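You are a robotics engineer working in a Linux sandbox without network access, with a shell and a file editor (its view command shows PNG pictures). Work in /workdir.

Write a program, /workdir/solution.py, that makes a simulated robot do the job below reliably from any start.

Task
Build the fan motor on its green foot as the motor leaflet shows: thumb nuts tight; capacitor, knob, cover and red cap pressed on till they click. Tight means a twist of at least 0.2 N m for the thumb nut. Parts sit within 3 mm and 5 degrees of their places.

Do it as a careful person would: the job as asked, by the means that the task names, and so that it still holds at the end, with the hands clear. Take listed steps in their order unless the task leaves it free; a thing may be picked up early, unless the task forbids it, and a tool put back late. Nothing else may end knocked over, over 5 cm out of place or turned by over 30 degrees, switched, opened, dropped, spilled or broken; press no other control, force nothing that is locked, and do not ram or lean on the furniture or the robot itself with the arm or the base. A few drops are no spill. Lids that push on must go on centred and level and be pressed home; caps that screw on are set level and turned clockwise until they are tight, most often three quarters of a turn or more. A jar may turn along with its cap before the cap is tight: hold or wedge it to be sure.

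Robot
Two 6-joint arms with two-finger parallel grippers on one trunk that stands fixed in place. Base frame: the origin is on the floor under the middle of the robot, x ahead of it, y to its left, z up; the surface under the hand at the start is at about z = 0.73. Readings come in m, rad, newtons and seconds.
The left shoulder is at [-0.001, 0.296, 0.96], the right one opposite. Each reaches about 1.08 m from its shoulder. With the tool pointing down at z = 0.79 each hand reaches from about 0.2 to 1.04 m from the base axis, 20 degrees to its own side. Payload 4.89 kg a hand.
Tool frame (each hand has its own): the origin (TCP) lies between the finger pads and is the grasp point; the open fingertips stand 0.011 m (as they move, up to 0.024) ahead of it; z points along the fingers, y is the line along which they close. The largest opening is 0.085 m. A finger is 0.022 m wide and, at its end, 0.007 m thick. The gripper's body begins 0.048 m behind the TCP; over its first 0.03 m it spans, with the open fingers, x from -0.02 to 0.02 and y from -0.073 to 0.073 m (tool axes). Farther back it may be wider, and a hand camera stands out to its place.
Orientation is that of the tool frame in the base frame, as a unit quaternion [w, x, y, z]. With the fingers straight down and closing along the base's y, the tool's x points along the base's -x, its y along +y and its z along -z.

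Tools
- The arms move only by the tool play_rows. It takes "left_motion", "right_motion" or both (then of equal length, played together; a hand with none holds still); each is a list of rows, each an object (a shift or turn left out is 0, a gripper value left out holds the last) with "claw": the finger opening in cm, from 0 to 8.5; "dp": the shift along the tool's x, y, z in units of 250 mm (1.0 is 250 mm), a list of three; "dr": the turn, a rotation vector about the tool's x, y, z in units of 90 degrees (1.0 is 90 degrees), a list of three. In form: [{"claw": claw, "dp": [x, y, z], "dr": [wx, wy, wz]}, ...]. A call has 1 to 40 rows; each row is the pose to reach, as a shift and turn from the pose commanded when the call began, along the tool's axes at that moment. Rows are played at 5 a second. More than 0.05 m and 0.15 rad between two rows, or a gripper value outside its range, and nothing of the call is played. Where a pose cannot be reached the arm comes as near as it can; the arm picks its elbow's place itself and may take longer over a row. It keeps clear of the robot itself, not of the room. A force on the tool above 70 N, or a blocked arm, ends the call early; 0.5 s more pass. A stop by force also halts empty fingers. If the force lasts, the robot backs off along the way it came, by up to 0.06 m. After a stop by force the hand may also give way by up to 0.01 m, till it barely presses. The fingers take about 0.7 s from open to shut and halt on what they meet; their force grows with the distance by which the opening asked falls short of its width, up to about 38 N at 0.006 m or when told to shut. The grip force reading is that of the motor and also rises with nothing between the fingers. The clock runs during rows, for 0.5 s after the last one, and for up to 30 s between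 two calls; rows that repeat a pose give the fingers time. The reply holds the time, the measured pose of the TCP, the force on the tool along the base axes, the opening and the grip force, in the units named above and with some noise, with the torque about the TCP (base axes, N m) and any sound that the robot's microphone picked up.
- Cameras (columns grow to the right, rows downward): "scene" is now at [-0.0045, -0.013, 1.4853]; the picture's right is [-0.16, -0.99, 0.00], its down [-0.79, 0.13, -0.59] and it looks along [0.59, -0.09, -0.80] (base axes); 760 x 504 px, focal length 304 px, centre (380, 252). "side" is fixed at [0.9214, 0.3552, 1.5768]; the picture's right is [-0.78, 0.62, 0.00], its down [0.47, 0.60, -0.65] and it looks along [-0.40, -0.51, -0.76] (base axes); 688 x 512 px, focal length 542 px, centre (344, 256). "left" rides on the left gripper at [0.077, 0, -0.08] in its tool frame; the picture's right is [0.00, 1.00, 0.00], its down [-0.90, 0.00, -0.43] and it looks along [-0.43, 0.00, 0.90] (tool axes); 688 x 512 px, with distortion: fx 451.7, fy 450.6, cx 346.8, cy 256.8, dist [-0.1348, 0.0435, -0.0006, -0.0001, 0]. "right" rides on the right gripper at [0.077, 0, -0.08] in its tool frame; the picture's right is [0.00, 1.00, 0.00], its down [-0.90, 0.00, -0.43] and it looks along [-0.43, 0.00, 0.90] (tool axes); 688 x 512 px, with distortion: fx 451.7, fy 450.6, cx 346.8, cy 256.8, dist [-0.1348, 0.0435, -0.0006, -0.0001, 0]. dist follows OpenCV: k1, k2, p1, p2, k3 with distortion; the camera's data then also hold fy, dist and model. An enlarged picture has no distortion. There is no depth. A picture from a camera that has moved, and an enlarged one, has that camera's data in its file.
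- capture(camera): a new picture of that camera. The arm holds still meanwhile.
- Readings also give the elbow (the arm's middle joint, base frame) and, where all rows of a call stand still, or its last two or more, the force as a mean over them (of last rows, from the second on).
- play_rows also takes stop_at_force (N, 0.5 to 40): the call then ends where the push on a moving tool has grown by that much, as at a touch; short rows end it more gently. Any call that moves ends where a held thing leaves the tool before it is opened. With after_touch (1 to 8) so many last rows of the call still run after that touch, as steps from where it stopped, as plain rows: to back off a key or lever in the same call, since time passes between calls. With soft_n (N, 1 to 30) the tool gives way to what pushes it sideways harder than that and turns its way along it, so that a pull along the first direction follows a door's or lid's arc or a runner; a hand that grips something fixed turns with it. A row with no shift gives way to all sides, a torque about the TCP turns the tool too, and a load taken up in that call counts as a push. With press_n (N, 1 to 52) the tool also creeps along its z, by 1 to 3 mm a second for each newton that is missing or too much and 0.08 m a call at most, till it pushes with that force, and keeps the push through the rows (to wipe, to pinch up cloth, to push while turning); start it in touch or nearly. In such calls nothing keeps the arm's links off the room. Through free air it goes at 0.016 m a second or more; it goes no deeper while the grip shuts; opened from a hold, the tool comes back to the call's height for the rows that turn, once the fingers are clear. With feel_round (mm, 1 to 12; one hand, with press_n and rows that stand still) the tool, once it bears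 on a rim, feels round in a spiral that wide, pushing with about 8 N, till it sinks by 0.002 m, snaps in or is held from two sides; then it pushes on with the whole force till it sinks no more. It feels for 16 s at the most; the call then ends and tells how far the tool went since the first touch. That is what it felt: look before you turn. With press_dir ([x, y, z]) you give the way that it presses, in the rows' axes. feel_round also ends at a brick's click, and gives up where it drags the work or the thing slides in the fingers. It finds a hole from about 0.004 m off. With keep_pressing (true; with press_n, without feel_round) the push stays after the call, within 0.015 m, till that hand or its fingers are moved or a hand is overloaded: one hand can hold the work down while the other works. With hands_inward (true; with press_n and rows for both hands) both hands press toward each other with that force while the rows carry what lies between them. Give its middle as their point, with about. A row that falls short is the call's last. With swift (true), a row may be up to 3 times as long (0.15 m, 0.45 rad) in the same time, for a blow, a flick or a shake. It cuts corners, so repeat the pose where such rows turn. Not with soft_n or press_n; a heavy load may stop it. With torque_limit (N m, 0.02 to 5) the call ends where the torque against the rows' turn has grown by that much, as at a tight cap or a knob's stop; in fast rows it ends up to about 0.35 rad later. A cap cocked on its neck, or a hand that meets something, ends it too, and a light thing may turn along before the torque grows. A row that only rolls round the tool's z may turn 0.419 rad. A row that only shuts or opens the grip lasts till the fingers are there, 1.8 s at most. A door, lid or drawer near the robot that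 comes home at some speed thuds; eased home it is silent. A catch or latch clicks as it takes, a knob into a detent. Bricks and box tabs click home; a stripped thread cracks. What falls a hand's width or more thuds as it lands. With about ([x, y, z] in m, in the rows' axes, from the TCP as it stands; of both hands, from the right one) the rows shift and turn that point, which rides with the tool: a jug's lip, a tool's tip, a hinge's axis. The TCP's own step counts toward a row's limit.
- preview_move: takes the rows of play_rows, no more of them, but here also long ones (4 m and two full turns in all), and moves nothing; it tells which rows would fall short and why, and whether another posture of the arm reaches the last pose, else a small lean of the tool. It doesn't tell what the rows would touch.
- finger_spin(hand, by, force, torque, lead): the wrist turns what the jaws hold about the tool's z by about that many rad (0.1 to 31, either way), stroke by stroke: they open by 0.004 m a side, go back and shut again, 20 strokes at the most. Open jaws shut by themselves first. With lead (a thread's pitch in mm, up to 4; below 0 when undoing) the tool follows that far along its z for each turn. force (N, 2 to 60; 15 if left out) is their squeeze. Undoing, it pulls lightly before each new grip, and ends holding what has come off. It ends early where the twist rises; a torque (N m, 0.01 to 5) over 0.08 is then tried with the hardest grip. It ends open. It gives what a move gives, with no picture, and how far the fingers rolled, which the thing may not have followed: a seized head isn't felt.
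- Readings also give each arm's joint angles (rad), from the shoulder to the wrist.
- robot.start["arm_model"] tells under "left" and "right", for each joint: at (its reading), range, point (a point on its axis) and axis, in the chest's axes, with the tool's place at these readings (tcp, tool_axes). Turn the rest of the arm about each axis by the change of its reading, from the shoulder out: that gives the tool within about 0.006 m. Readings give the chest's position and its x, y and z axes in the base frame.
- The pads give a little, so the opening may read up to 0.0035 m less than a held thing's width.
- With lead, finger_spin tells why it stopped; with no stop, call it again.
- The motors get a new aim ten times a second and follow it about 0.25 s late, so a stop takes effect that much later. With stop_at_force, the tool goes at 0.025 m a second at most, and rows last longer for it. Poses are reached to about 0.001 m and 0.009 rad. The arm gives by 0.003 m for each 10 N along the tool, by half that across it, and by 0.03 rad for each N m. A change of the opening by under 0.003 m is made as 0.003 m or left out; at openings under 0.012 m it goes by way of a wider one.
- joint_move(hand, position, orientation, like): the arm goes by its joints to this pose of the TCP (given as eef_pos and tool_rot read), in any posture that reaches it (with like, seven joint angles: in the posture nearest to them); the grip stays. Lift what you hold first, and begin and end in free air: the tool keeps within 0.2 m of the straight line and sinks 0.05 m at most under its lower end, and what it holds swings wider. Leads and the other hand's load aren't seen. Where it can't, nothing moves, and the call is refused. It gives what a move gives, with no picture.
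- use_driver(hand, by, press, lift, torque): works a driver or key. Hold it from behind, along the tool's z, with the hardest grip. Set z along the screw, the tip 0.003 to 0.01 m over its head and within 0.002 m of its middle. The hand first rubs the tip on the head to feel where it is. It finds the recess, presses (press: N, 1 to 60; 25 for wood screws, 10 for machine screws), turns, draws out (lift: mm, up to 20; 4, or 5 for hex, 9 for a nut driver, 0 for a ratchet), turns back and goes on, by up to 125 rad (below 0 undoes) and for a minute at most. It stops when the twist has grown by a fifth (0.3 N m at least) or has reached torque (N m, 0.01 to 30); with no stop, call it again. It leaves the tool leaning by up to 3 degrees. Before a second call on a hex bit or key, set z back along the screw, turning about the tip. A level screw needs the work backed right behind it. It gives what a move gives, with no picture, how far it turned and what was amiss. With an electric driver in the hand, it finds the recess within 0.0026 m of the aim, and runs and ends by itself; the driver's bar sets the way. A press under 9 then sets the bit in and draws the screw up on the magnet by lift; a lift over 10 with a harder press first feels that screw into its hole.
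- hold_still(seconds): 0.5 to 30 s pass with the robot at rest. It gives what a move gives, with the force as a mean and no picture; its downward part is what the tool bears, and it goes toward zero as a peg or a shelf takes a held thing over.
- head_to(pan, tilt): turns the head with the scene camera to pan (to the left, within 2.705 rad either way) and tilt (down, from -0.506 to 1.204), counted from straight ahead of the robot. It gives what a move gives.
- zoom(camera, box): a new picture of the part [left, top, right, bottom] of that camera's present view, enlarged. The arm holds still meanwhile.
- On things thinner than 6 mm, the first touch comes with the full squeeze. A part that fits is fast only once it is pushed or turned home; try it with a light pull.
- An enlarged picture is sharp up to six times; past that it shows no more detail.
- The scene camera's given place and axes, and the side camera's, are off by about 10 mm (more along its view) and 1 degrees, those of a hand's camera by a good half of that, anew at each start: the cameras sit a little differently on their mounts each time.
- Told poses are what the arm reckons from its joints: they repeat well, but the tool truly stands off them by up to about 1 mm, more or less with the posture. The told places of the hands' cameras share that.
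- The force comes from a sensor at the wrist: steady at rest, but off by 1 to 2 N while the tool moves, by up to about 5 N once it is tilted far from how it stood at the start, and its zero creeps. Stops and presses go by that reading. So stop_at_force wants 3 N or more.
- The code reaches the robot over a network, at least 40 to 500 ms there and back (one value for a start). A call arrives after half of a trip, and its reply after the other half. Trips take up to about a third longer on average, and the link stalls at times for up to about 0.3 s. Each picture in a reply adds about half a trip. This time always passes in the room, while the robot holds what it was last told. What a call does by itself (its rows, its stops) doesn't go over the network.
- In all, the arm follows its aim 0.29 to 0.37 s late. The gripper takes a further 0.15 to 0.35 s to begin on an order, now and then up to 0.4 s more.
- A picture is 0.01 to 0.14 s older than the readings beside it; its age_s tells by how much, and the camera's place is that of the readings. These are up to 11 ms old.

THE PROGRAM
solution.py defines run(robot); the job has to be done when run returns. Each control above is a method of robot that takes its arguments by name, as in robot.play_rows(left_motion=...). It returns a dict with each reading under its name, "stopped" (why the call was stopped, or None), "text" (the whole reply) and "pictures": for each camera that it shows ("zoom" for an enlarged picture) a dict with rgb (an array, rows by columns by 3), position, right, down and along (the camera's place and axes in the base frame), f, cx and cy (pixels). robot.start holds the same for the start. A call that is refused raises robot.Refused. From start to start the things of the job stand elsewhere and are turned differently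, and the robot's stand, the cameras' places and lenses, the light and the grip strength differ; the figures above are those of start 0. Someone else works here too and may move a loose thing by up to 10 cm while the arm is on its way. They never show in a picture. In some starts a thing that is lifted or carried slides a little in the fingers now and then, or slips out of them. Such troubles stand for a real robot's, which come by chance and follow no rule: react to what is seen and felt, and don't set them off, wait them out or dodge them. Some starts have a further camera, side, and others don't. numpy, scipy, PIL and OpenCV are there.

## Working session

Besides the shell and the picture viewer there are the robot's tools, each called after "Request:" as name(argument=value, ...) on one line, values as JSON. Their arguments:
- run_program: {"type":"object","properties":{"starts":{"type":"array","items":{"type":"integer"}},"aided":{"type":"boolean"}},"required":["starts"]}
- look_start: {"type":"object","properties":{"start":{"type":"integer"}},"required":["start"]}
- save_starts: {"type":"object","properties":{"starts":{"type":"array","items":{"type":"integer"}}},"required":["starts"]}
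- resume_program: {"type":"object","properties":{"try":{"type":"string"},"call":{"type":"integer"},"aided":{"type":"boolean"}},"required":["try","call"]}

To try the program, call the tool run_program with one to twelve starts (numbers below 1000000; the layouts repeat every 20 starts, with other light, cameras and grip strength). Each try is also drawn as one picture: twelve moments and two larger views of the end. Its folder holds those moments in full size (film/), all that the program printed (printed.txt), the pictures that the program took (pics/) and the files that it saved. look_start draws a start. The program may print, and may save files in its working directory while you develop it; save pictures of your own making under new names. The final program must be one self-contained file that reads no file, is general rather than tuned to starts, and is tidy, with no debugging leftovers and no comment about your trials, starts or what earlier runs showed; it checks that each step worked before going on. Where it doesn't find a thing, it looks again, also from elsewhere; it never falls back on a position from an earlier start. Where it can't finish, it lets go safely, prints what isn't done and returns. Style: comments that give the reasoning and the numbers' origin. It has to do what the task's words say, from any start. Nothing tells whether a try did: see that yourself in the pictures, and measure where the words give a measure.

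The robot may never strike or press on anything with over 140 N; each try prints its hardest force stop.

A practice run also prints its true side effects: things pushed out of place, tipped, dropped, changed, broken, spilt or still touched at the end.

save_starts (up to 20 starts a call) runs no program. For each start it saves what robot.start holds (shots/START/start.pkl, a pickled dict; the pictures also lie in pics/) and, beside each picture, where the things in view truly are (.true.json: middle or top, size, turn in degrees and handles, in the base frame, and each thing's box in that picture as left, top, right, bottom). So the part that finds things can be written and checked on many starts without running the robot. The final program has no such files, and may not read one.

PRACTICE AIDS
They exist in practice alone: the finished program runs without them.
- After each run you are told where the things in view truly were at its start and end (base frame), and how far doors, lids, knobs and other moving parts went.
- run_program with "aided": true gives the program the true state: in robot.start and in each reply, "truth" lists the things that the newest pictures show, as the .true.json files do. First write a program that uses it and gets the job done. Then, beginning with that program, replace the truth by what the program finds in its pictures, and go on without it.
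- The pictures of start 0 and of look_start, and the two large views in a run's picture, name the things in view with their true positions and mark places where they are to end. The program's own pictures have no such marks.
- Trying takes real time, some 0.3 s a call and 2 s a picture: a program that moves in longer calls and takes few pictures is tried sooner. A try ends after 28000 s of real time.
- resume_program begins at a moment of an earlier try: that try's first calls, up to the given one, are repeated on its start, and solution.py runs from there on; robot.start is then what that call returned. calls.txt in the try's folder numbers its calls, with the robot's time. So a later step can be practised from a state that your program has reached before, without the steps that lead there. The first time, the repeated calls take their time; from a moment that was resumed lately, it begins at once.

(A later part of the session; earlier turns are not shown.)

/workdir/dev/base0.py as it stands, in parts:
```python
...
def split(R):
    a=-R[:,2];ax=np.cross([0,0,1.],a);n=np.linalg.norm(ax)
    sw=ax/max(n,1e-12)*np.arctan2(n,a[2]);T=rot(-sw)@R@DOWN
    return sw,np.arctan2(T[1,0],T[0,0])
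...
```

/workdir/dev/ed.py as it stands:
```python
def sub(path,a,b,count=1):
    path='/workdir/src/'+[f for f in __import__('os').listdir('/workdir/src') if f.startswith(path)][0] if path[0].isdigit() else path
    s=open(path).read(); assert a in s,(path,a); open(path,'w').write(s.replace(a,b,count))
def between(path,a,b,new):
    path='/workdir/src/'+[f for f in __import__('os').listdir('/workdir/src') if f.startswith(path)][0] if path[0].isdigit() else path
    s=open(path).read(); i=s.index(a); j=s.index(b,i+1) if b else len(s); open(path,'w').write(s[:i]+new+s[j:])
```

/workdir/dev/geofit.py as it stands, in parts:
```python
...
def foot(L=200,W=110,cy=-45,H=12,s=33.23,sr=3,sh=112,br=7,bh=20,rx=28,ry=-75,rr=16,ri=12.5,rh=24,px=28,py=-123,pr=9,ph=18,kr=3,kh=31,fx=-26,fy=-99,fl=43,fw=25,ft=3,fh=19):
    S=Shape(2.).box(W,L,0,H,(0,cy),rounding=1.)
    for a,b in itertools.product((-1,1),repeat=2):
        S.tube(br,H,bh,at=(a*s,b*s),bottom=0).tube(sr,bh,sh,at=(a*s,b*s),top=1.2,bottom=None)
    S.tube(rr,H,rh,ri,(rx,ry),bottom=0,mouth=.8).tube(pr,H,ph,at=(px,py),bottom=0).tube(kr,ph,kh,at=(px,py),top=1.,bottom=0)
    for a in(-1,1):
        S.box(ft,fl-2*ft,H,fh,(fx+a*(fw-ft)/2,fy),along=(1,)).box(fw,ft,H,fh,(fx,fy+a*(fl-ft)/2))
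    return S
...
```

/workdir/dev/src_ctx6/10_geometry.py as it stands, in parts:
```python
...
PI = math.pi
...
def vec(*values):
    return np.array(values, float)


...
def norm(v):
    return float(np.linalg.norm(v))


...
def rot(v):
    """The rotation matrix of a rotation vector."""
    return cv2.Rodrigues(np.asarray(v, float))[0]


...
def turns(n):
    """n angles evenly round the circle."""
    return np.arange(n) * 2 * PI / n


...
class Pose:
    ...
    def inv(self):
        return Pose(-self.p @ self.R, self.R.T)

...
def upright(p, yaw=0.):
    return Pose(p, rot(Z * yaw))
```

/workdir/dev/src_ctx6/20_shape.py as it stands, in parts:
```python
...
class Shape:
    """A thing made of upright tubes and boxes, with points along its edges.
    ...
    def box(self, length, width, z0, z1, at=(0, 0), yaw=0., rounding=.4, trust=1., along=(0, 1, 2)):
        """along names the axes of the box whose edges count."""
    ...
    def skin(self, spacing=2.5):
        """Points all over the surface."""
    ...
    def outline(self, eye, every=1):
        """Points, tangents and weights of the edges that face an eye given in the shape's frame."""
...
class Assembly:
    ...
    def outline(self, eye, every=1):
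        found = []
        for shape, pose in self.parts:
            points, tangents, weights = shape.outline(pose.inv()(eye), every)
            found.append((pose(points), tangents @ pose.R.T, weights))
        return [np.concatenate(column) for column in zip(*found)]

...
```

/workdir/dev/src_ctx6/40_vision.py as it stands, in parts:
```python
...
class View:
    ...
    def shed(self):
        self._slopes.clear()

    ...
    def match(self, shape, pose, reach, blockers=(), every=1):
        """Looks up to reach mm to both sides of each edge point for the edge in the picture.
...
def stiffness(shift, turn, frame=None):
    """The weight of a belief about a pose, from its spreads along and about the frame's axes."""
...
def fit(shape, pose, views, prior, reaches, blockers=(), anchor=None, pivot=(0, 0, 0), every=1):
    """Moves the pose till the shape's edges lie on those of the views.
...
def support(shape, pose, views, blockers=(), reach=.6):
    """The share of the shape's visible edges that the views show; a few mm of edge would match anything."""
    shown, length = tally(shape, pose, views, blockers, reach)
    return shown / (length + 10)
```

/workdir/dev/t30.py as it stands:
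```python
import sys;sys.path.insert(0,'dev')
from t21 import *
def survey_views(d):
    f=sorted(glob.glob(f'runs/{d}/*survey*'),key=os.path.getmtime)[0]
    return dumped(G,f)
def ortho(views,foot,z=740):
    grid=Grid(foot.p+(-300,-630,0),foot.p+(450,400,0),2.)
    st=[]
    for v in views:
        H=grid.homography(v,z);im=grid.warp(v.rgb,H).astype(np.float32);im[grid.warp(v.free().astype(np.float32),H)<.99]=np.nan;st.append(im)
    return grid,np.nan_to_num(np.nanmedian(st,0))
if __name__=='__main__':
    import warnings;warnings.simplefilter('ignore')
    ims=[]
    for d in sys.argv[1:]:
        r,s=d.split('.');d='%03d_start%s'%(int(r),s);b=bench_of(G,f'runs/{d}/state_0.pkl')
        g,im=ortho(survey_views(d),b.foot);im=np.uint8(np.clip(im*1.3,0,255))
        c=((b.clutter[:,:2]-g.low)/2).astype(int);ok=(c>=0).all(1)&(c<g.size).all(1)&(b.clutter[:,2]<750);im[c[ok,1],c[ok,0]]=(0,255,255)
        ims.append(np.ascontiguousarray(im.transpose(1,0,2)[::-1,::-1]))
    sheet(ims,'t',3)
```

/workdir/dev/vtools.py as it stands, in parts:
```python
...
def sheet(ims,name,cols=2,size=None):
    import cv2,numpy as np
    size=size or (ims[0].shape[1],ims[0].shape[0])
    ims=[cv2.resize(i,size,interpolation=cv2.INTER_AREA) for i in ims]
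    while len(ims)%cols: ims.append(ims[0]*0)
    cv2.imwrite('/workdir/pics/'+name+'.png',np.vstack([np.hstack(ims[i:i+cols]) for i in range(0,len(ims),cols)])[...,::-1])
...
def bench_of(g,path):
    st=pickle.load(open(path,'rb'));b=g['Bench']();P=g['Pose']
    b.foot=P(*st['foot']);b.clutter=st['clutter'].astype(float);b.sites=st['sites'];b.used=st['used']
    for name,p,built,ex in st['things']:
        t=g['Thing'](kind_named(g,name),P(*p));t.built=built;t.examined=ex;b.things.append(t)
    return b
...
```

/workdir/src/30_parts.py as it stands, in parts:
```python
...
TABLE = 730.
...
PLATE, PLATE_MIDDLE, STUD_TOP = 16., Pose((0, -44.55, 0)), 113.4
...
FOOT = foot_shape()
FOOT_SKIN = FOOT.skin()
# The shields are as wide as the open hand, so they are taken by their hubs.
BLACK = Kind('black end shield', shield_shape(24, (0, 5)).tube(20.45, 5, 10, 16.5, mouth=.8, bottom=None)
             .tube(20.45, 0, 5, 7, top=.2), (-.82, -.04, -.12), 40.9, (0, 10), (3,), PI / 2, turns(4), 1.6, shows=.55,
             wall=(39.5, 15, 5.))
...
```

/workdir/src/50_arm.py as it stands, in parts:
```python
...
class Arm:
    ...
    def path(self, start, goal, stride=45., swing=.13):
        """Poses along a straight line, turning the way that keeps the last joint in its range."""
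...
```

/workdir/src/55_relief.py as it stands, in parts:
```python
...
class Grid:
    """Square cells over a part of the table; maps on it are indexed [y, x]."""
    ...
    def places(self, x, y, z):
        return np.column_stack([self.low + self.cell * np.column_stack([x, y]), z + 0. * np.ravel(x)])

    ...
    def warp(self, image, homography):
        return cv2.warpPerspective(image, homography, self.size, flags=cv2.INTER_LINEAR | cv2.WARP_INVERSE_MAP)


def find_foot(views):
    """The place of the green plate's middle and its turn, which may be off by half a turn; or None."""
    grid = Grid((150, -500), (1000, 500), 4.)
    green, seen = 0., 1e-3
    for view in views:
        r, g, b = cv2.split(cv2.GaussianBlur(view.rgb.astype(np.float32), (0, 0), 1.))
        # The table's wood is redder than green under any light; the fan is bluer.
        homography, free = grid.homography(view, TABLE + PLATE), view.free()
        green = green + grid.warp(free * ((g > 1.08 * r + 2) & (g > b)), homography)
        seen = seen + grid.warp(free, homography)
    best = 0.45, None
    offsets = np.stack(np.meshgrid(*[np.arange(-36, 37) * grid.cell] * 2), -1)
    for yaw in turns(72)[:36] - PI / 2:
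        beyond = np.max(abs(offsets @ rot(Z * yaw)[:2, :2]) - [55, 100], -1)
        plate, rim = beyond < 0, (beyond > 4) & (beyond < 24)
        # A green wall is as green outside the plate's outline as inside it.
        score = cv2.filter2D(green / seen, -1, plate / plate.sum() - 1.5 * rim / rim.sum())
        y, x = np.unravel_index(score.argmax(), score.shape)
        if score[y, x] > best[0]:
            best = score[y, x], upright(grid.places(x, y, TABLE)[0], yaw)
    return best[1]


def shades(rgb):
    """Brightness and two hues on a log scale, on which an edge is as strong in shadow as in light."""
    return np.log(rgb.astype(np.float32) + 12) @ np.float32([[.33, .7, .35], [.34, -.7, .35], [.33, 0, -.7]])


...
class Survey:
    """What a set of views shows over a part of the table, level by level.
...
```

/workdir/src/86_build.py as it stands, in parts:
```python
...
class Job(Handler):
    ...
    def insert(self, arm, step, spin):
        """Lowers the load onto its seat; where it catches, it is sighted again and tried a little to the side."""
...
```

View /workdir/pics/t.png

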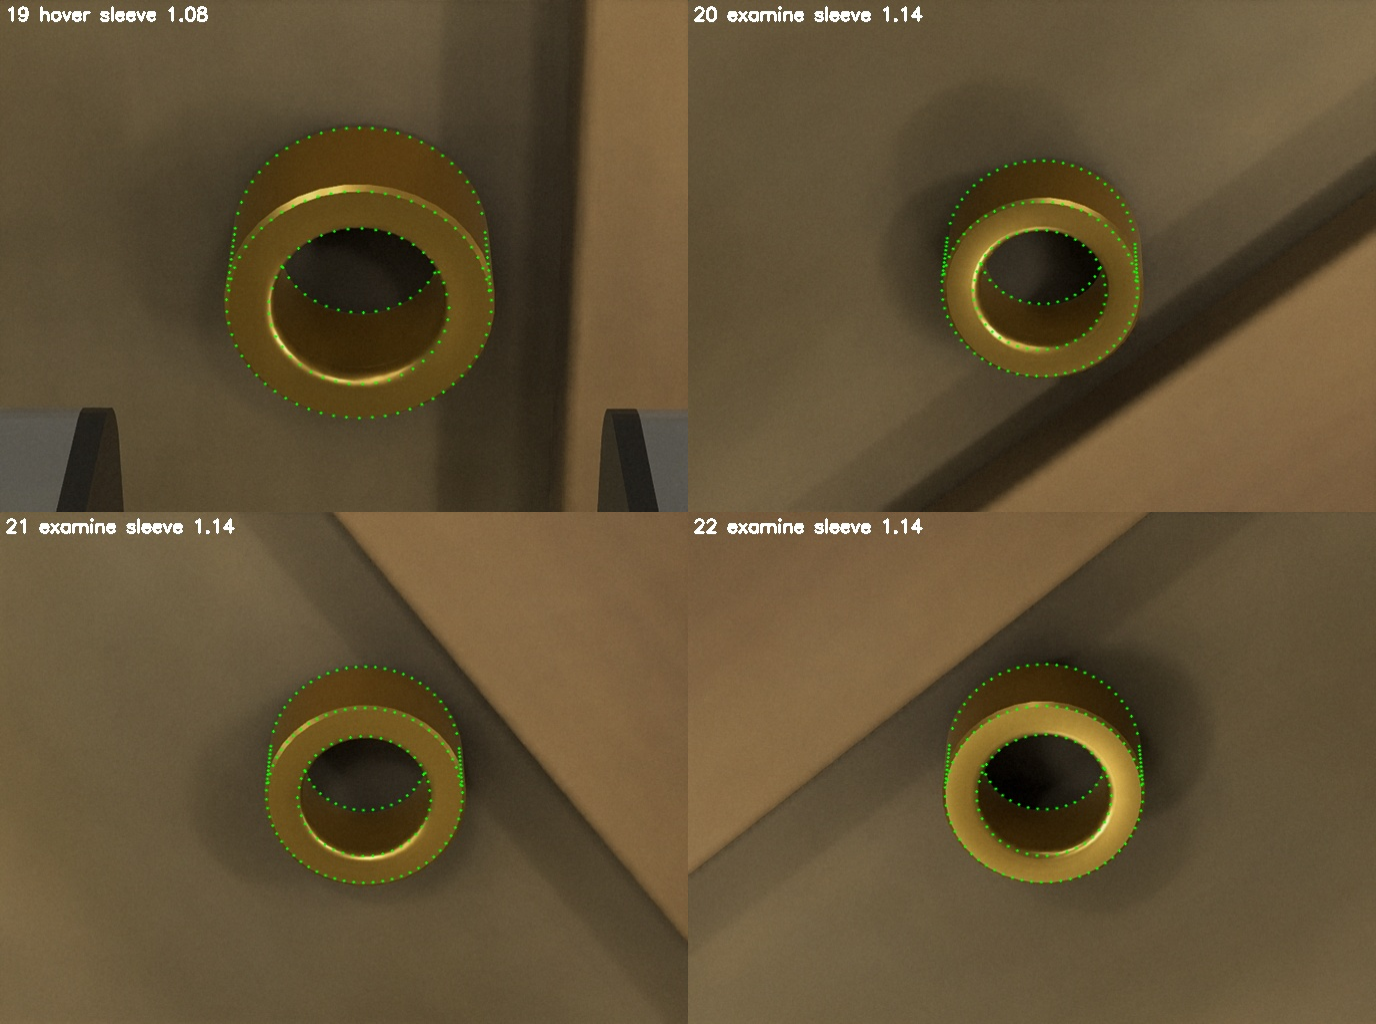

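```bash
cd /workdir && grep -n "def dump_views" -A10 dev/harness.py; find runs/023_start37 -name "*survey*"; sed -i "s#f'runs/{d}/\*survey\*'#f'runs/{d}/*/*survey*'#" dev/t30.py; python dev/t30.py 23.37 23.30 23.34 23.22 23.23 23.26 23.31 23.32 23.39
```

```text
69:def dump_views(views, name):
70-    NDUMP[0] += 1; os.makedirs('views', exist_ok=True); log(f'dump {NDUMP[0]} {name}')
71-    pickle.dump([dict(png=cv2.imencode('.png', v.rgb)[1], camera=plain(v.camera), tool=plain(v.tool), opening=v.opening, f=v.f, centre=v.centre, wood=v.arm.wood) for v in views], open(f'views/{NDUMP[0]}_{name}.pkl', 'wb'))
72-def log_plan(what, thing, plan):
73-    h = plan.take.hold; lean = math.degrees(math.atan2(-h.pose.axis[0], -h.pose.axis[2]))
74-    log(f'PLAN {what} {thing.kind.name} {plan.arm.side} lean {lean:.0f} width {h.width:.1f} cost {h.cost:.2f} tip {h.pose(Z * fingertip(h.width))[2]:.1f} crowd {plan.take.crowding:.2f} {plan.put.crowding:.2f} doubt {plan.take.doubt:.1f}\n    take', pz(plan.take.tool), '\n    put', pz(plan.put.tool))
runs/023_start37/views/1_survey.pkl
```

View /workdir/pics/t.png

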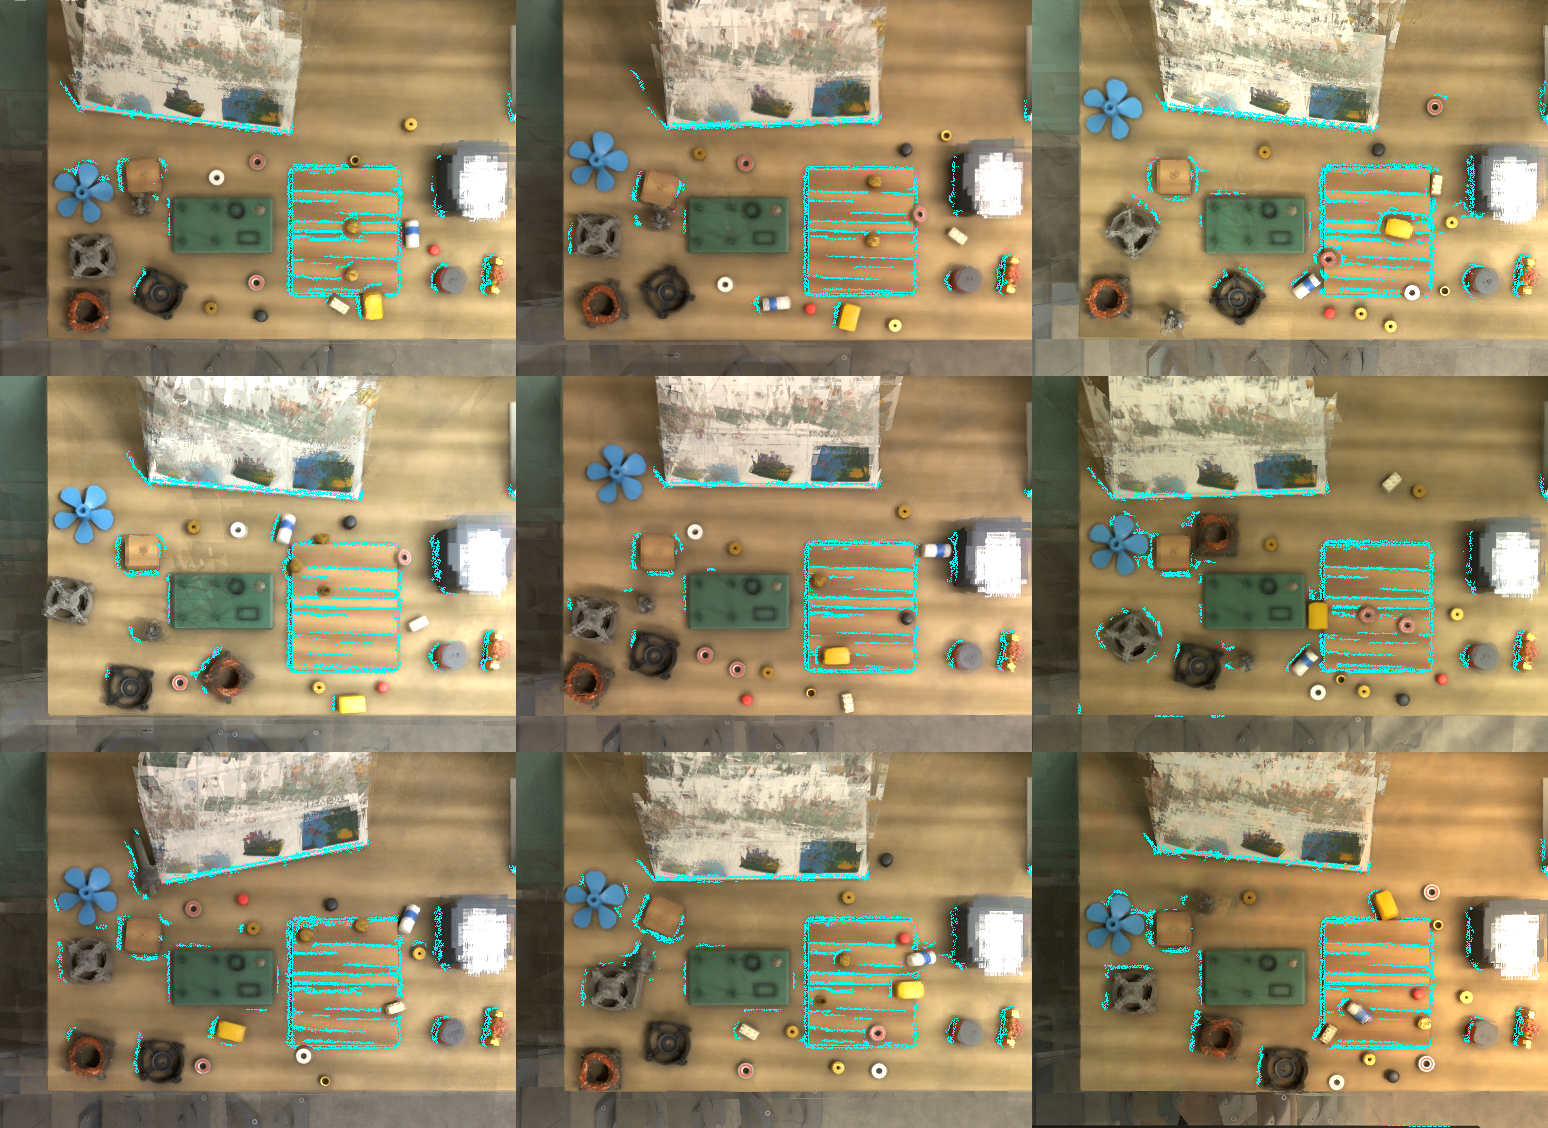

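```bash
cd /workdir && cat src/20_shape.py src/40_vision.py; cat dev/ed.py; sed -n 1,68p dev/harness.py
```

```text
# ---------------------------------------------------------------------------------------------
# Shapes: what edges a thing shows to a camera, and what it hides
# ---------------------------------------------------------------------------------------------

class Shape:
    """A thing made of upright tubes and boxes, with points along its edges.

    An edge point is [centre of the edge's rounding, tangent, the normals of the two faces that
    meet there, radius of the rounding, length of edge that it stands for]. A wall point is
    [point on a tube's axis, radius, length]; where its outline lies depends on the view.
    """

    def __init__(self, spacing=1.5):
        self.spacing = spacing
        self.edges, self.walls = np.zeros((0, 14)), np.zeros((0, 5))
        self.tubes, self.boxes = np.zeros((0, 6)), []

    def _edge(self, centre, tangent, face1, face2, rounding, length):
        columns = np.broadcast_arrays(centre, tangent, face1, face2)
        tail = np.tile([rounding, length], (len(centre), 1))
        self.edges = np.vstack([self.edges, np.hstack(columns + (tail,))])

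    def circle(self, r, z, at=(0, 0), out=0, up=1, rounding=0., trust=1.):
        """A rim whose faces look outward/inward and up/down; with one of them 0, a painted line."""
        n = max(12, round(2 * PI * r / self.spacing))
        a = (np.arange(n) + .5) * 2 * PI / n
        radial = np.stack([np.cos(a), np.sin(a), 0 * a], 1)
        centre = vec(*at, z - up * rounding) + radial * (r - out * rounding)
        self._edge(centre, np.cross(Z, radial), radial * out if out else Z * up,
                   Z * up if up else radial * out, rounding, trust * 2 * PI * r / n)
        return self

    def line(self, a, b, face1, face2, rounding=0., trust=1.):
        n = max(2, round(norm(b - a) / self.spacing))
        centre = a + np.outer((np.arange(n) + .5) / n, b - a)
        self._edge(centre, unit(b - a), face1, face2, rounding, trust * norm(b - a) / n)
        return self

    def tube(self, r, z0, z1, bore=0., at=(0, 0), top=.4, bottom=.4, mouth=.4, trust=1.):
        """top, bottom and mouth are the roundings of its rims; None where it has no rim there."""
        # As a solid, a well rounded tube is three steps that lie within the rounding.
        high, low = (size if size and size > 1 else 0 for size in (top, bottom))
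        for inset, cut in ((0, 1), (.3, .3), (1, 0)) if high or low else ((0, 0),):
            inset *= max(high, low)
            hole = bore + inset if bore and (mouth or 0) > 1 else bore
            self.tubes = np.vstack([self.tubes, [*at, hole, r - inset, z0 + cut * low, z1 - cut * high]])
        for z, up, rounding in ((z1, 1, top), (z0, -1, bottom)):
            if rounding is not None:
                self.circle(r, z, at, 1, up, rounding, trust)
                if bore and mouth is not None:
                    self.circle(bore, z, at, -1, up, mouth, trust)
        z0, z1 = z0 + (bottom or 0), z1 - (top or 0)
        if z1 - z0 > 1:
            n = max(1, round((z1 - z0) / self.spacing))
            rows = [[*at, z0 + (i + .5) * (z1 - z0) / n, r, trust * (z1 - z0) / n] for i in range(n)]
            self.walls = np.vstack([self.walls, rows])
        return self

    def box(self, length, width, z0, z1, at=(0, 0), yaw=0., rounding=.4, trust=1., along=(0, 1, 2)):
        """along names the axes of the box whose edges count."""
        half, centre = vec(length, width, z1 - z0) / 2, vec(*at, (z0 + z1) / 2)
        self.solid(upright(centre, yaw), half - .3 * rounding)
        axes, inner = rot(Z * yaw).T, half - rounding
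        for i in along:
            j, k = (i + 1) % 3, (i + 2) % 3
            for sj, sk in itertools.product((-1, 1), repeat=2):
                middle = centre + sj * inner[j] * axes[j] + sk * inner[k] * axes[k]
                self.line(middle - inner[i] * axes[i], middle + inner[i] * axes[i],
                          sj * axes[j], sk * axes[k], rounding, trust)
        return self

    def solid(self, frame, half):
        """A box that takes up room but shows no edges."""
        self.boxes.append((frame, np.array(half, float)))
        return self

    def skin(self, spacing=2.5):
        """Points all over the surface."""
        def spread(a, b):
            return np.linspace(a, b, math.ceil((b - a) / spacing) + 1)

        points = []
        for x, y, bore, r, z0, z1 in self.tubes:
            rings = [(radius, z) for radius in spread(bore, r) for z in (z0, z1)]
            rings += [(radius, z) for radius in {bore or r, r} for z in spread(z0, z1)[1:-1]]
            for radius, z in rings:
                a = spread(0, 2 * PI * radius) / max(radius, 1e-9)
                points.append(np.column_stack([x + radius * np.cos(a), y + radius * np.sin(a), z + 0 * a]))
        for frame, half in self.boxes:
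            grid = np.stack(np.meshgrid(*(spread(-h, h) for h in half)), -1).reshape(-1, 3)
            points.append(frame(grid[np.any(abs(grid) > half - 1e-6, 1)]))
        return np.vstack(points)

    def distances(self, points):
        """How far each of the points is from the shape; below 0 inside."""
        outside = [abs((points - frame.p) @ frame.R) - half for frame, half in self.boxes]
        for x, y, bore, r, z0, z1 in self.tubes:
            radius = np.hypot(points[:, 0] - x, points[:, 1] - y)
            outside.append(np.column_stack([np.maximum(radius - r, bore - radius) if bore else radius - r,
                                            abs(points[:, 2] - (z0 + z1) / 2) - (z1 - z0) / 2]))
        return np.min([np.linalg.norm(np.maximum(d, 0), axis=1) + np.minimum(d.max(1), 0) for d in outside], 0)

    def outline(self, eye, every=1):
        """Points, tangents and weights of the edges that face an eye given in the shape's frame."""
        e = self.edges[::every]
        sight = unit(eye - e[:, :3])
        a, b = np.sum(e[:, 6:9] * sight, 1), np.sum(e[:, 9:12] * sight, 1)
        crease = np.minimum(a, b) > 0
        normal = unit(np.where(crease[:, None], e[:, 6:9] + e[:, 9:12],
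                               abs(b)[:, None] * e[:, 6:9] + abs(a)[:, None] * e[:, 9:12]))
        # Between two lit faces a rounding shows anywhere on its width, or not at all.
        weight = e[:, 13] * np.where(crease, 1 / (1 + (e[:, 12] / .5) ** 2), 1)
        keep = (np.maximum(a, b) > .05) & ~(crease & (e[:, 12] > 1.3))
        points, tangents = [(e[:, :3] + e[:, 12:13] * normal)[keep]], [e[keep, 3:6]]
        weights = [weight[keep]]
        w = self.walls[::every]
        toward = (eye - w[:, :3]) * [1, 1, 0]
        cosine = w[:, 3:4] / np.maximum(np.linalg.norm(toward, axis=1, keepdims=True), 1e-9)
        keep = cosine[:, 0] < .9
        w, toward, cosine = w[keep], unit(toward[keep]), cosine[keep]
        for side in (-1, 1):
            normal = toward * cosine + side * np.cross(Z, toward) * np.sqrt(1 - cosine ** 2)
            points.append(w[:, :3] + w[:, 3:4] * normal)
            tangents.append(np.tile(Z, (len(w), 1)))
            weights.append(w[:, 4])
        return np.vstack(points), np.vstack(tangents), np.concatenate(weights) * every

    def hides(self, points, eye, shrink):
        """Which points the shape, made smaller all round by shrink, hides from the eye."""
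        ray = eye - points + 1e-9
        hidden = np.zeros(len(points), bool)
        if len(self.tubes):
            cx, cy, bore, r, z0, z1 = self.tubes.T[:, :, None]
            px, py = points[:, 0] - cx, points[:, 1] - cy
            a = ray[:, 0] ** 2 + ray[:, 1] ** 2
            b, c = px * ray[:, 0] + py * ray[:, 1], px ** 2 + py ** 2
            root = np.sqrt(np.maximum(b * b - a * (c - (r - shrink) ** 2), 0))
            low, high = (z0 + shrink - points[:, 2]) / ray[:, 2], (z1 - shrink - points[:, 2]) / ray[:, 2]
            t0 = np.maximum(np.maximum((-b - root) / a, np.minimum(low, high)), 0)
            t1 = np.minimum(np.minimum((-b + root) / a, np.maximum(low, high)), 1)
            widest = np.maximum(a * t0 ** 2 + 2 * b * t0, a * t1 ** 2 + 2 * b * t1) + c
            hidden |= np.any((t1 > t0) & (widest > np.where(bore > 0, (bore + shrink) ** 2, -1)), 0)
        for frame, half in self.boxes:
            p, d = (points - frame.p) @ frame.R, ray @ frame.R + 1e-9
            low, high = (shrink - half - p) / d, (half - shrink - p) / d
            hidden |= (np.minimum(np.maximum(low, high).min(1), 1)
                       > np.maximum(np.minimum(low, high).max(1), 0))
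        return hidden


class Assembly:
    """Shapes at poses in one frame, which move and are seen as one shape."""

    def __init__(self, parts):
        self.parts = parts

    def outline(self, eye, every=1):
        found = []
        for shape, pose in self.parts:
            points, tangents, weights = shape.outline(pose.inv()(eye), every)
            found.append((pose(points), tangents @ pose.R.T, weights))
        return [np.concatenate(column) for column in zip(*found)]

    def hides(self, points, eye, shrink):
        hidden = np.zeros(len(points), bool)
        for shape, pose in self.parts:
            hidden[~hidden] = shape.hides(pose.inv()(points[~hidden]), pose.inv()(eye), shrink)
        return hidden


# ---------------------------------------------------------------------------------------------
# Pictures, and fitting shapes to them
# ---------------------------------------------------------------------------------------------

class View:
    """An undistorted picture, its camera's frame (right, down, along) and what stands in the way."""

    def __init__(self, rgb, camera, f, centre, blockers=(), arm=None):
        self.rgb, self.camera, self.f, self.centre = rgb, camera, f, np.array(centre, float)
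        self.blockers, self.arm = list(blockers), arm
        self.size = vec(rgb.shape[1], rgb.shape[0])
        self._slopes, self._clear = {}, {}

    def crop(self, at, radius):
        """The part of the view round a ball, or None if the ball's middle is out of view."""
        pixel, depth = self.project(at)
        if depth < 30 or not self.inside(pixel):
            return None
        half = 1.3 * radius * self.f / depth + 8
        (left, top), (right, bottom) = np.maximum(pixel - half, 0).astype(int), (pixel + half).astype(int)
        part = View(self.rgb[top:bottom, left:right], self.camera, self.f, self.centre - (left, top),
                    self.blockers, self.arm)
        part.clear = self.clear
        return part

    def project(self, points):
        """Pixels and depths of points."""
        local = self.camera.inv()(points)
        depth = np.maximum(local[..., 2], 1)
        return local[..., :2] / depth[..., None] * self.f + self.centre, depth

    def ray(self, pixel):
        return self.camera.R @ vec(*(np.asarray(pixel) - self.centre) / self.f, 1)

    def locate(self, pixel, z):
        ray = self.ray(pixel)
        return self.camera.p + ray * (z - self.camera.p[2]) / ray[2]

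    def inside(self, pixels, margin=3):
        return np.all((pixels > margin) & (pixels < self.size - 1 - margin), -1)

    def free(self):
        """1 where the picture shows the room, 0 where it shows the fingers."""
        mask = np.ones(self.rgb.shape[:2], np.float32)
        corners = vec(*itertools.product((-1, 1), repeat=3))
        for shape, pose in self.blockers:
            for frame, half in shape.boxes:
                pixels = np.clip(self.project(pose(frame(corners * (half + 2))))[0], -9999, 9999)
                cv2.fillConvexPoly(mask, cv2.convexHull(pixels.astype(np.int32)), 0)
        return mask

    def gradients(self, level):
        """Colour slopes, across and down, of the picture halved level times."""
        image = self.rgb.astype(np.float32)
        for _ in range(level):
            image = cv2.pyrDown(image)
        image = cv2.GaussianBlur(image, (0, 0), .8 if level == 0 else .5)
        return [cv2.Sobel(image, cv2.CV_32F, *d, scale=1 / 8) for d in ((1, 0), (0, 1))]

    def clear(self, level):
        """The slope of an edge that just stands clear of the picture's grain."""
        if level not in self._clear:
            gx, gy = (g[::3, ::3] for g in self.gradients(level))
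            self._clear[level] = np.float32(1.5 + 2 * np.median(np.sqrt(np.sum(gx ** 2 + gy ** 2, 2))))
        return self._clear[level]

    def slopes(self, level):
        """In 256ths of the clear slope; whole numbers take half the memory."""
        if level not in self._slopes:
            self._slopes[level] = [np.int16(g * (256 / self.clear(level))) for g in self.gradients(level)]
        return self._slopes[level]

    def shed(self):
        self._slopes.clear()

    def edges(self, shape, pose, blockers=(), every=1):
        """The visible edge points of a shape: places, pixels, normals in the picture, depths, weights."""
        eye = pose.inv()(self.camera.p)
        points, tangents, weights = shape.outline(eye, every)
        keep = ~shape.hides(points, eye, .3)
        points, tangents, weights = pose(points[keep]), tangents[keep] @ pose.R.T, weights[keep]
        pixels, depth = self.project(points)
        step = self.project(points + .1 * tangents)[0] - pixels
        # An edge that runs toward the camera shows only part of its length.
        weights = weights * np.minimum(np.linalg.norm(step, axis=1) * depth / self.f / .1, 1)
        keep = self.inside(pixels) & (depth > 20)
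        for other, where in [*self.blockers, *blockers]:
            if where is not pose:
                back = where.inv()
                keep[keep] = ~other.hides(back(points[keep]), back(self.camera.p), -.2)
        normals = unit(step[:, ::-1] * [1, -1])
        return points[keep], pixels[keep], normals[keep], depth[keep], weights[keep]

    def response(self, level, pixels, normals):
        """At pixels (n, k, 2): the colour slope across edges, and how much it looks like such an edge."""
        at = (pixels / 2 ** level).astype(np.float32)
        gx, gy = (cv2.remap(g, at, None, cv2.INTER_LINEAR) / np.float32(256) for g in self.slopes(level))
        nx, ny = normals.astype(np.float32).T[:, :, None, None]
        across = np.einsum('nkc,nkc->nk', *[gx * nx + gy * ny] * 2)
        total = np.einsum('nkc,nkc->nk', gx, gx) + np.einsum('nkc,nkc->nk', gy, gy) + 1e-6
        return np.sqrt(across), across / (across + 1) * (across / total) ** 4

    def match(self, shape, pose, reach, blockers=(), every=1):
        """Looks up to reach mm to both sides of each edge point for the edge in the picture.

        Gives the points, the directions in space in which they should move, how far, the
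        weights of the points and the quality of what was found (0 to 1).
        """
        points, pixels, normals, depth, weights = self.edges(shape, pose, blockers, every)
        if len(points) < 4:
            return None
        span = max(reach * self.f / np.median(depth), 2.)
        level = int(np.clip(math.log2(span / 3.5), 0, 4))
        offsets = np.linspace(-1.15, 1.15, 21) * span
        slope, quality = self.response(level, pixels[:, None] + offsets[:, None] * normals[:, None], normals)
        peak = (slope[:, 1:-1] >= slope[:, :-2]) & (slope[:, 1:-1] > slope[:, 2:])
        merit = peak * (quality * slope ** .4 * np.exp(-1.5 * (offsets / span) ** 2))[:, 1:-1]
        row, best = np.arange(len(points)), merit.argmax(1) + 1
        left, middle, right = slope[row, best - 1], slope[row, best], slope[row, best + 1]
        between = np.clip((left - right) / 2 / np.minimum(left - 2 * middle + right, -1e-6), -.5, .5)
        miss = (offsets[best] + between * (offsets[1] - offsets[0])) * depth / self.f
        slant = np.sum(normals * (pixels - self.centre), 1) / self.f
        directions = np.column_stack([normals, -slant]) @ self.camera.R.T
        return points, directions, miss, weights, quality[row, best] * peak[row, best - 1]


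def stiffness(shift, turn, frame=None):
    """The weight of a belief about a pose, from its spreads along and about the frame's axes."""
    R = np.eye(3) if frame is None else frame
    weight = np.zeros((6, 6))
    for block, spread in ((slice(0, 3), shift), (slice(3, 6), turn)):
        weight[block, block] = R @ np.diag(np.ones(3) / np.square(spread)) @ R.T
    return weight


# Edges stand about 0.15 mm off the model (facets, light on roundings), alike over some 8 mm.
EDGE_WEIGHT = 1 / (8 * .15 ** 2)


def robust_solve(J, miss, weight, reach, prior, pull):
    """Least squares for J @ step = miss that ignores stray edges; prior ties step to pull."""
    step = np.zeros(J.shape[1])
    for width in (1., .6, .4, .3):
        w = weight / (1 + ((miss - J @ step) / max(width * reach, .15)) ** 2) ** 2
        # A coarse stage knows less than a fine one.
        w = w * EDGE_WEIGHT / max(1., reach) ** 2
        step = np.linalg.solve((J.T * w) @ J + prior, (J.T * w) @ miss + prior @ pull)
    return step


def fit(shape, pose, views, prior, reaches, blockers=(), anchor=None, pivot=(0, 0, 0), every=1):
    """Moves the pose till the shape's edges lie on those of the views.

    prior (see stiffness) ties the shape's point pivot and its axes to the pose anchor.
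    """
    anchor = anchor or pose
    for reach in reaches:
        found = [m for m in (v.match(shape, pose, reach, blockers, every) for v in views) if m]
        if not found:
            break
        points, directions, miss, weights, quality = (np.concatenate(c) for c in zip(*found))
        centre = pose(pivot)
        J = np.hstack([directions, np.cross(points - centre, directions)])
        pull = np.concatenate([anchor(pivot) - centre, rotvec(anchor.R @ pose.R.T)])
        step = robust_solve(J, miss, weights * quality, reach, prior, pull)
        pose = pose.turned(step[3:], centre).shifted(step[:3])
    return pose


def tally(shape, pose, views, blockers, reach):
    """How many mm of the shape's edges the views show where the pose puts them, and how many they should."""
    shown, length = 0., 0.
    for view in views:
        found = view.match(shape, pose, reach, blockers)
        if found:
            _, _, miss, weights, quality = found
            tolerance = max(.7 * reach, 1.2 * norm(pose.p - view.camera.p) / view.f)
            shown += np.sum(weights * quality * np.exp(-(miss / tolerance) ** 2))
            length += np.sum(weights)
    return shown, length


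def support(shape, pose, views, blockers=(), reach=.6):
    """The share of the shape's visible edges that the views show; a few mm of edge would match anything."""
    shown, length = tally(shape, pose, views, blockers, reach)
    return shown / (length + 10)
def sub(path,a,b,count=1):
    path='/workdir/src/'+[f for f in __import__('os').listdir('/workdir/src') if f.startswith(path)][0] if path[0].isdigit() else path
    s=open(path).read(); assert a in s,(path,a); open(path,'w').write(s.replace(a,b,count))
def between(path,a,b,new):
    path='/workdir/src/'+[f for f in __import__('os').listdir('/workdir/src') if f.startswith(path)][0] if path[0].isdigit() else path
    s=open(path).read(); i=s.index(a); j=s.index(b,i+1) if b else len(s); open(path,'w').write(s[:i]+new+s[j:])
# ---- development harness ----
import pickle, time, os, json, traceback
np.set_printoptions(precision=2, suppress=True, linewidth=200)
LOG = open('log.txt', 'w')
T0 = time.time()
def log(*a): print(*a, file=LOG, flush=True)
def pz(P): return f'{P.p} lean {np.degrees(shortest_turn(Z, P.axis if P.axis[2] > -.3 else -P.axis))[:2]} yaw {math.degrees(P.yaw if P.axis[2] > -.3 else lean_and_yaw(P.R)[1]):.1f}'
class Proxy:
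    def __init__(s, robot, n=0): s.robot = robot; s.start = robot.start; s.Refused = robot.Refused; s.n = n; s.t = 0
    def __getattr__(s, name):
        def call(**kw):
            t = time.time(); s.n += 1
            if t - T0 > OPT.get('cap', 4500): raise RuntimeError('dev cap')
            r = getattr(s.robot, name)(**kw)
            s.t = r.get('time_s', s.t)
            opts = {k: v for k, v in kw.items() if not k.endswith('_motion')}
            line = f'#{s.n} [{time.time()-T0:.0f}s +{time.time()-t:.1f}] {name} {opts if name not in ("zoom",) else kw["camera"]}'
            for h in ('left', 'right'):
                if (h + '_motion' in kw or kw.get('hand') == h) and h + '_eef_pos' in r:
                    m = kw.get(h + '_motion', [{}])
                    line += f' {h[0].upper()} n={len(m)} claw={m[-1].get("claw", -1):.2f} t={r["time_s"]} p={np.array(r[h+"_eef_pos"])*1000} f={r[h+"_wrist_force"]} tq={r[h+"_torque"]} w={r[h+"_grip_width"]*1000:.1f} g={r[h+"_grasp_force"]}'
            if name not in ('zoom', 'capture'):
                extra = [l for l in r['text'].split('\n') if l and not l.startswith(('left_', 'right_', 'time_s', 'chest', 'head', 'left joints', 'right joints'))]
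                if name == 'preview_move' and 'fall short' not in r['text']: extra = ['ok']
                if extra: line += '\n       ' + ' | '.join(extra)[:420]
            if name != 'preview_move' or 'fall short' in r['text']: log(line)
            return r
        return call
NDBG = [0]
def dbg(name, view, items, blockers=()):
    im = view.rgb.copy(); cols = [(0,255,0),(255,0,255),(0,255,255),(255,0,0),(0,0,255)]
    for k, (sh, po) in enumerate(items):
        for u, v in view.edges(sh, po, blockers)[1]: cv2.circle(im, (int(round(u*8)), int(round(v*8))), 6, cols[k % 5], -1, cv2.LINE_AA, 3)
    NDBG[0] += 1
    cv2.putText(im, f'{NDBG[0]} {name}', (5, 20), 0, .6, (255, 255, 255), 2)
    os.makedirs('dbg', exist_ok=True); cv2.imwrite(f'dbg/{NDBG[0]:03d}_{name.replace(" ", "_")}.jpg', im[..., ::-1])
    def nm(sh): return [(nm(a), plain(b)) for a, b in sh.parts] if isinstance(sh, Assembly) else 'FOOT' if sh is FOOT else next(k.name for k in KINDS_BY_NAME.values() if k.shape is sh)
    if not name.startswith('examine'):
        os.makedirs('dbgv', exist_ok=True); v = view
        pickle.dump(dict(png=cv2.imencode('.png', v.rgb)[1], camera=plain(v.camera), tool=plain(v.tool), opening=v.opening, f=v.f, centre=v.centre, wood=v.arm.wood,
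                         items=[(nm(a), plain(b)) for a, b in items], blockers=[(nm(a), plain(b)) for a, b in blockers]), open(f'dbgv/{NDBG[0]:03d}_{name.replace(" ", "_")}.pkl', 'wb'))
KINDS_BY_NAME = {k.name: k for k in globals().values() if isinstance(k, Kind)}
def plain(P): return (P.p, P.R)
OPT = json.load(open('/workdir/dev/opt.json'))
def save_state(job, tag):
    b = job.bench
    st = dict(n=job.robot.n, foot=plain(b.foot), clutter=b.clutter.astype(np.float32), sites=b.sites, used=b.used,
              things=[(t.kind.name, plain(t.pose), t.built, t.examined) for t in b.things],
              steps=[b.things.index(s.thing) if s.thing else None for s in STEPS],
              arms=[(plain(a.mount), plain(a.aim), a.bias, a.wood, a.lens.p, a.lens.R, a.focal) for a in job.arms])
    json.dump(dict(t=job.robot.t, p=job.arms[0].pose.p.tolist()), open(f'state_{tag}.json', 'w'))
def load_state(job, path):
    st = pickle.load(open(path, 'rb')); b = job.bench; job.robot.n = st['n']
    b.foot = Pose(*st['foot']); b.clutter = st['clutter'].astype(float); b.things = []; b.sites = st['sites']; b.used = st['used']
    for name, P, built, ex in st['things']:
        t = Thing(KINDS_BY_NAME[name], Pose(*P)); t.built = built; t.examined = ex; b.things.append(t)
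    for s, i in zip(STEPS, st['steps']): s.thing = None if i is None else b.things[i]
    for a, (m, aim, bias, wood, lp, lR, f) in zip(job.arms, st['arms']):
        a.mount = Pose(*m); a.aim = Pose(*aim); a.bias = bias; a.wood = wood; a.lens = Pose(lp, lR); a.focal = f; a.pose = a.pose.shifted(bias)
def dev_job(robot):
    proxy = Proxy(robot)
    if robot.start['time_s'] > 1:
        proxy.start = dict(robot.start); proxy.start['pictures'] = pickle.load(open('/workdir/shots/0/start.pkl', 'rb'))['pictures']
    job = Job(proxy)
    if robot.start['time_s'] > 1: load_state(job, '/workdir/runs/' + OPT['resume'])
    return job
NDUMP = [0]
```

```bash
cd /workdir && cp -r src dev/src_ctx7a && python - <<'E'
import sys;sys.path.insert(0,'dev')
from ed import *
between('55','def find_foot(views):','def shades(','''def find_rectangle(grid, image, sides, bands):
    """(score, pose) of the rectangle on the table that fits a map best.

    The score is a weighted sum of the map's means over bands: (from, to, weight), counted outward from the outline.
    """
    n, best = math.ceil((norm(sides) / 2 + 30) / grid.cell), (0., None)
    offsets = np.stack(np.meshgrid(*[np.arange(-n, n + 1) * grid.cell] * 2), -1)
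    for yaw in turns(144)[:72] - PI / 2:
        beyond = np.max(abs(offsets @ rot(Z * yaw)[:2, :2]) - vec(*sides) / 2, -1)
        masks = [((beyond > inner) & (beyond < outer), weight) for inner, outer, weight in bands]
        score = cv2.filter2D(image, -1, sum(weight * mask / mask.sum() for mask, weight in masks))
        y, x = np.unravel_index(score.argmax(), score.shape)
        best = max(best, (score[y, x], upright(grid.places(x, y, TABLE)[0], yaw)), key=first)
    return best


def find_foot(views):
    """The place of the green plate's middle and its turn, which may be off by half a turn; or None."""
    grid = Grid((150, -500), (1000, 500), 4.)
    green, seen = 0., 1e-3
    for view in views:
        r, g, b = cv2.split(cv2.GaussianBlur(view.rgb.astype(np.float32), (0, 0), 1.))
        # The table's wood is redder than green under any light; the fan is bluer.
        homography, free = grid.homography(view, TABLE + PLATE), view.free()
        green = green + grid.warp(free * ((g > 1.08 * r + 2) & (g > b)), homography)
        seen = seen + grid.warp(free, homography)
    # A green wall is as green outside the plate's outline as inside it.
    score, pose = find_rectangle(grid, green / seen, (110, 200), ((-99, 0, 1), (4, 24, -1.5)))
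    return pose if score > .45 else None


def find_board(points, views):
    """The pose of the wooden board, from the points on edges at its height; or None."""
    grid = Grid((150, -800), (1000, 500), 4.)
    x, y = ((points[abs(points[:, 2] - TABLE - BOARD_SIZE[2]) < 4, :2] - grid.low) / grid.cell + .5).T
    edges = np.float32(np.histogram2d(y, x, grid.size[::-1], [(0, n) for n in grid.size[::-1]])[0] > 0)
    score, pose = find_rectangle(grid, edges, BOARD_SIZE[:2], ((-4, 4, 1), (8, 20, -1)))
    if score < .3:
        return None
    pose = fit(BOARD, pose, views, stiffness((5, 5, .01), (1e-4, 1e-4, .05)), (6, 4, 3, 2, 1.5, 1), every=2)
    for view in views:
        view.shed()
    return pose


''')
sub('30','''FOOT_SKIN = FOOT.skin()
''','''FOOT_SKIN = FOOT.skin()
BOARD_SIZE = 260, 220, 10
BOARD = Shape(3.).box(*BOARD_SIZE[:2], 0, BOARD_SIZE[2])
''')
E
cat > dev/t31.py <<'E'
import sys;sys.path.insert(0,'dev')
from t30 import *
import warnings;warnings.simplefilter('ignore')
ims=[]
for d in sys.argv[1:]:
    r,s=d.split('.');d='%03d_start%s'%(int(r),s);b=bench_of(G,f'runs/{d}/state_0.pkl');V=survey_views(d)
    t=time.time();P=find_board(b.clutter,V);t=time.time()-t
    # size: mean miss on each side
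    ms={}
    for v in V:
        f=v.match(BOARD,P,1.5)
        if f:
            p,dr,m,w,q=f;L=P.inv()(p);D=dr@P.R;top=L[:,2]>8
            for ax in (0,1):
                for sg in (-1,1):
                    k=top&(sg*L[:,ax]>BOARD_SIZE[ax]/2-1)&(q>.3);ms.setdefault((ax,sg),[]).extend(m[k]*D[k,ax]*sg)
    print(d,b.foot.inv()(P.p),'%.1f'%math.degrees(P.yaw-b.foot.yaw),'sup %.2f'%support(BOARD,P,V),np.array([np.median(x) for x in ms.values()]),'%.1fs'%t)
E
python dev/t31.py 23.37 23.30 23.34 23.22 23.23 23.26 23.31 23.32 23.39 23.20 22.7 22.8 22.15 22.16 22.18
```

```text
023_start37 [ -10.1 -287.2   -0. ] -0.1 sup 0.31 [-0.1  0.5  0.4  0.2] 1.0s
023_start30 [ -10.7 -287.4   -0. ] 0.0 sup 0.34 [ 0.2 -0.7  0.4  0.4] 0.9s
023_start34 [  -9.  -286.8    0. ] -0.7 sup 0.33 [ 0.1  0.3 -0.9 -0. ] 0.9s
023_start22 [  -7.9 -287.3   -0. ] 0.1 sup 0.32 [ 0.1 -0.7 -0.2  0. ] 1.0s
023_start23 [ -10.2 -292.8   -0. ] -0.1 sup 0.40 [ 0.6 -0.2 -1.2  0.1] 0.9s
023_start26 [ -11.6 -290.2    0. ] 1.3 sup 0.26 [-0.3 -0.2 -0.3 -0. ] 0.8s
023_start31 [ -12.  -287.4   -0. ] 0.0 sup 0.33 [-0.5 -0.1 -0.3  0.3] 0.8s
023_start32 [  -9.5 -287.1   -0. ] 0.0 sup 0.34 [-0.2 -0.6 -0.2  0.1] 0.9s
023_start39 [ -10.4 -287.3   -0. ] -0.2 sup 0.36 [-0.1 -0.4  0.1  0. ] 0.9s
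023_start20 [  -6.8 -290.5    0. ] -1.4 sup 0.27 [-0.1 -1.1 -0.5  0. ] 0.9s
022_start7 [  -5.  -285.7    0. ] 0.2 sup 0.31 [ 0.  -0.6 -1.4 -0.8] 0.8s
022_start8 [  -9.9 -287.5   -0. ] 0.1 sup 0.34 [-0.6 -0.2  0.3  0.4] 0.8s
022_start15 [  -9.6 -287.5    0. ] 0.2 sup 0.34 [-0.2  0.2  0.4  0.1] 0.8s
022_start16 [ -11.6 -287.4   -0. ] -0.1 sup 0.39 [-0.3 -0.   0.2 -0. ] 0.9s
022_start18 [ -10.2 -287.1   -0. ] 0.0 sup 0.29 [ 0.  -0.2  0.1  0.1] 0.9s
```

```bash
cd /workdir && cat > dev/t32.py <<'E'
import sys;sys.path.insert(0,'dev')
from t30 import *
ims=[]
for d in sys.argv[1:]:
    r,s=d.split('.');d='%03d_start%s'%(int(r),s);b=bench_of(G,f'runs/{d}/state_0.pkl');V=survey_views(d)
    c=b.foot(vec(-10,-287.5,0));S=Survey(V,c-(160,140,0),c+(160,140,20),step=2.)
    k=np.argmin(abs(S.fine-740))
    a=cv2.cvtColor(S.agreement[k],cv2.COLOR_GRAY2RGB)
    l=np.dstack([np.clip(S.lines[0,k].astype(int)*2.5,0,255),np.clip(-S.lines[0,k].astype(int)*2.5,0,255),0*S.lines[0,k]]).astype(np.uint8)
    ims+=[cv2.resize(i,None,fx=2.5,fy=2.5) for i in (a,l)]
sheet(ims,'t',4)
E
python dev/t32.py 23.23 23.26 23.20 22.7 23.37 23.22
```

```text
(no output)
```

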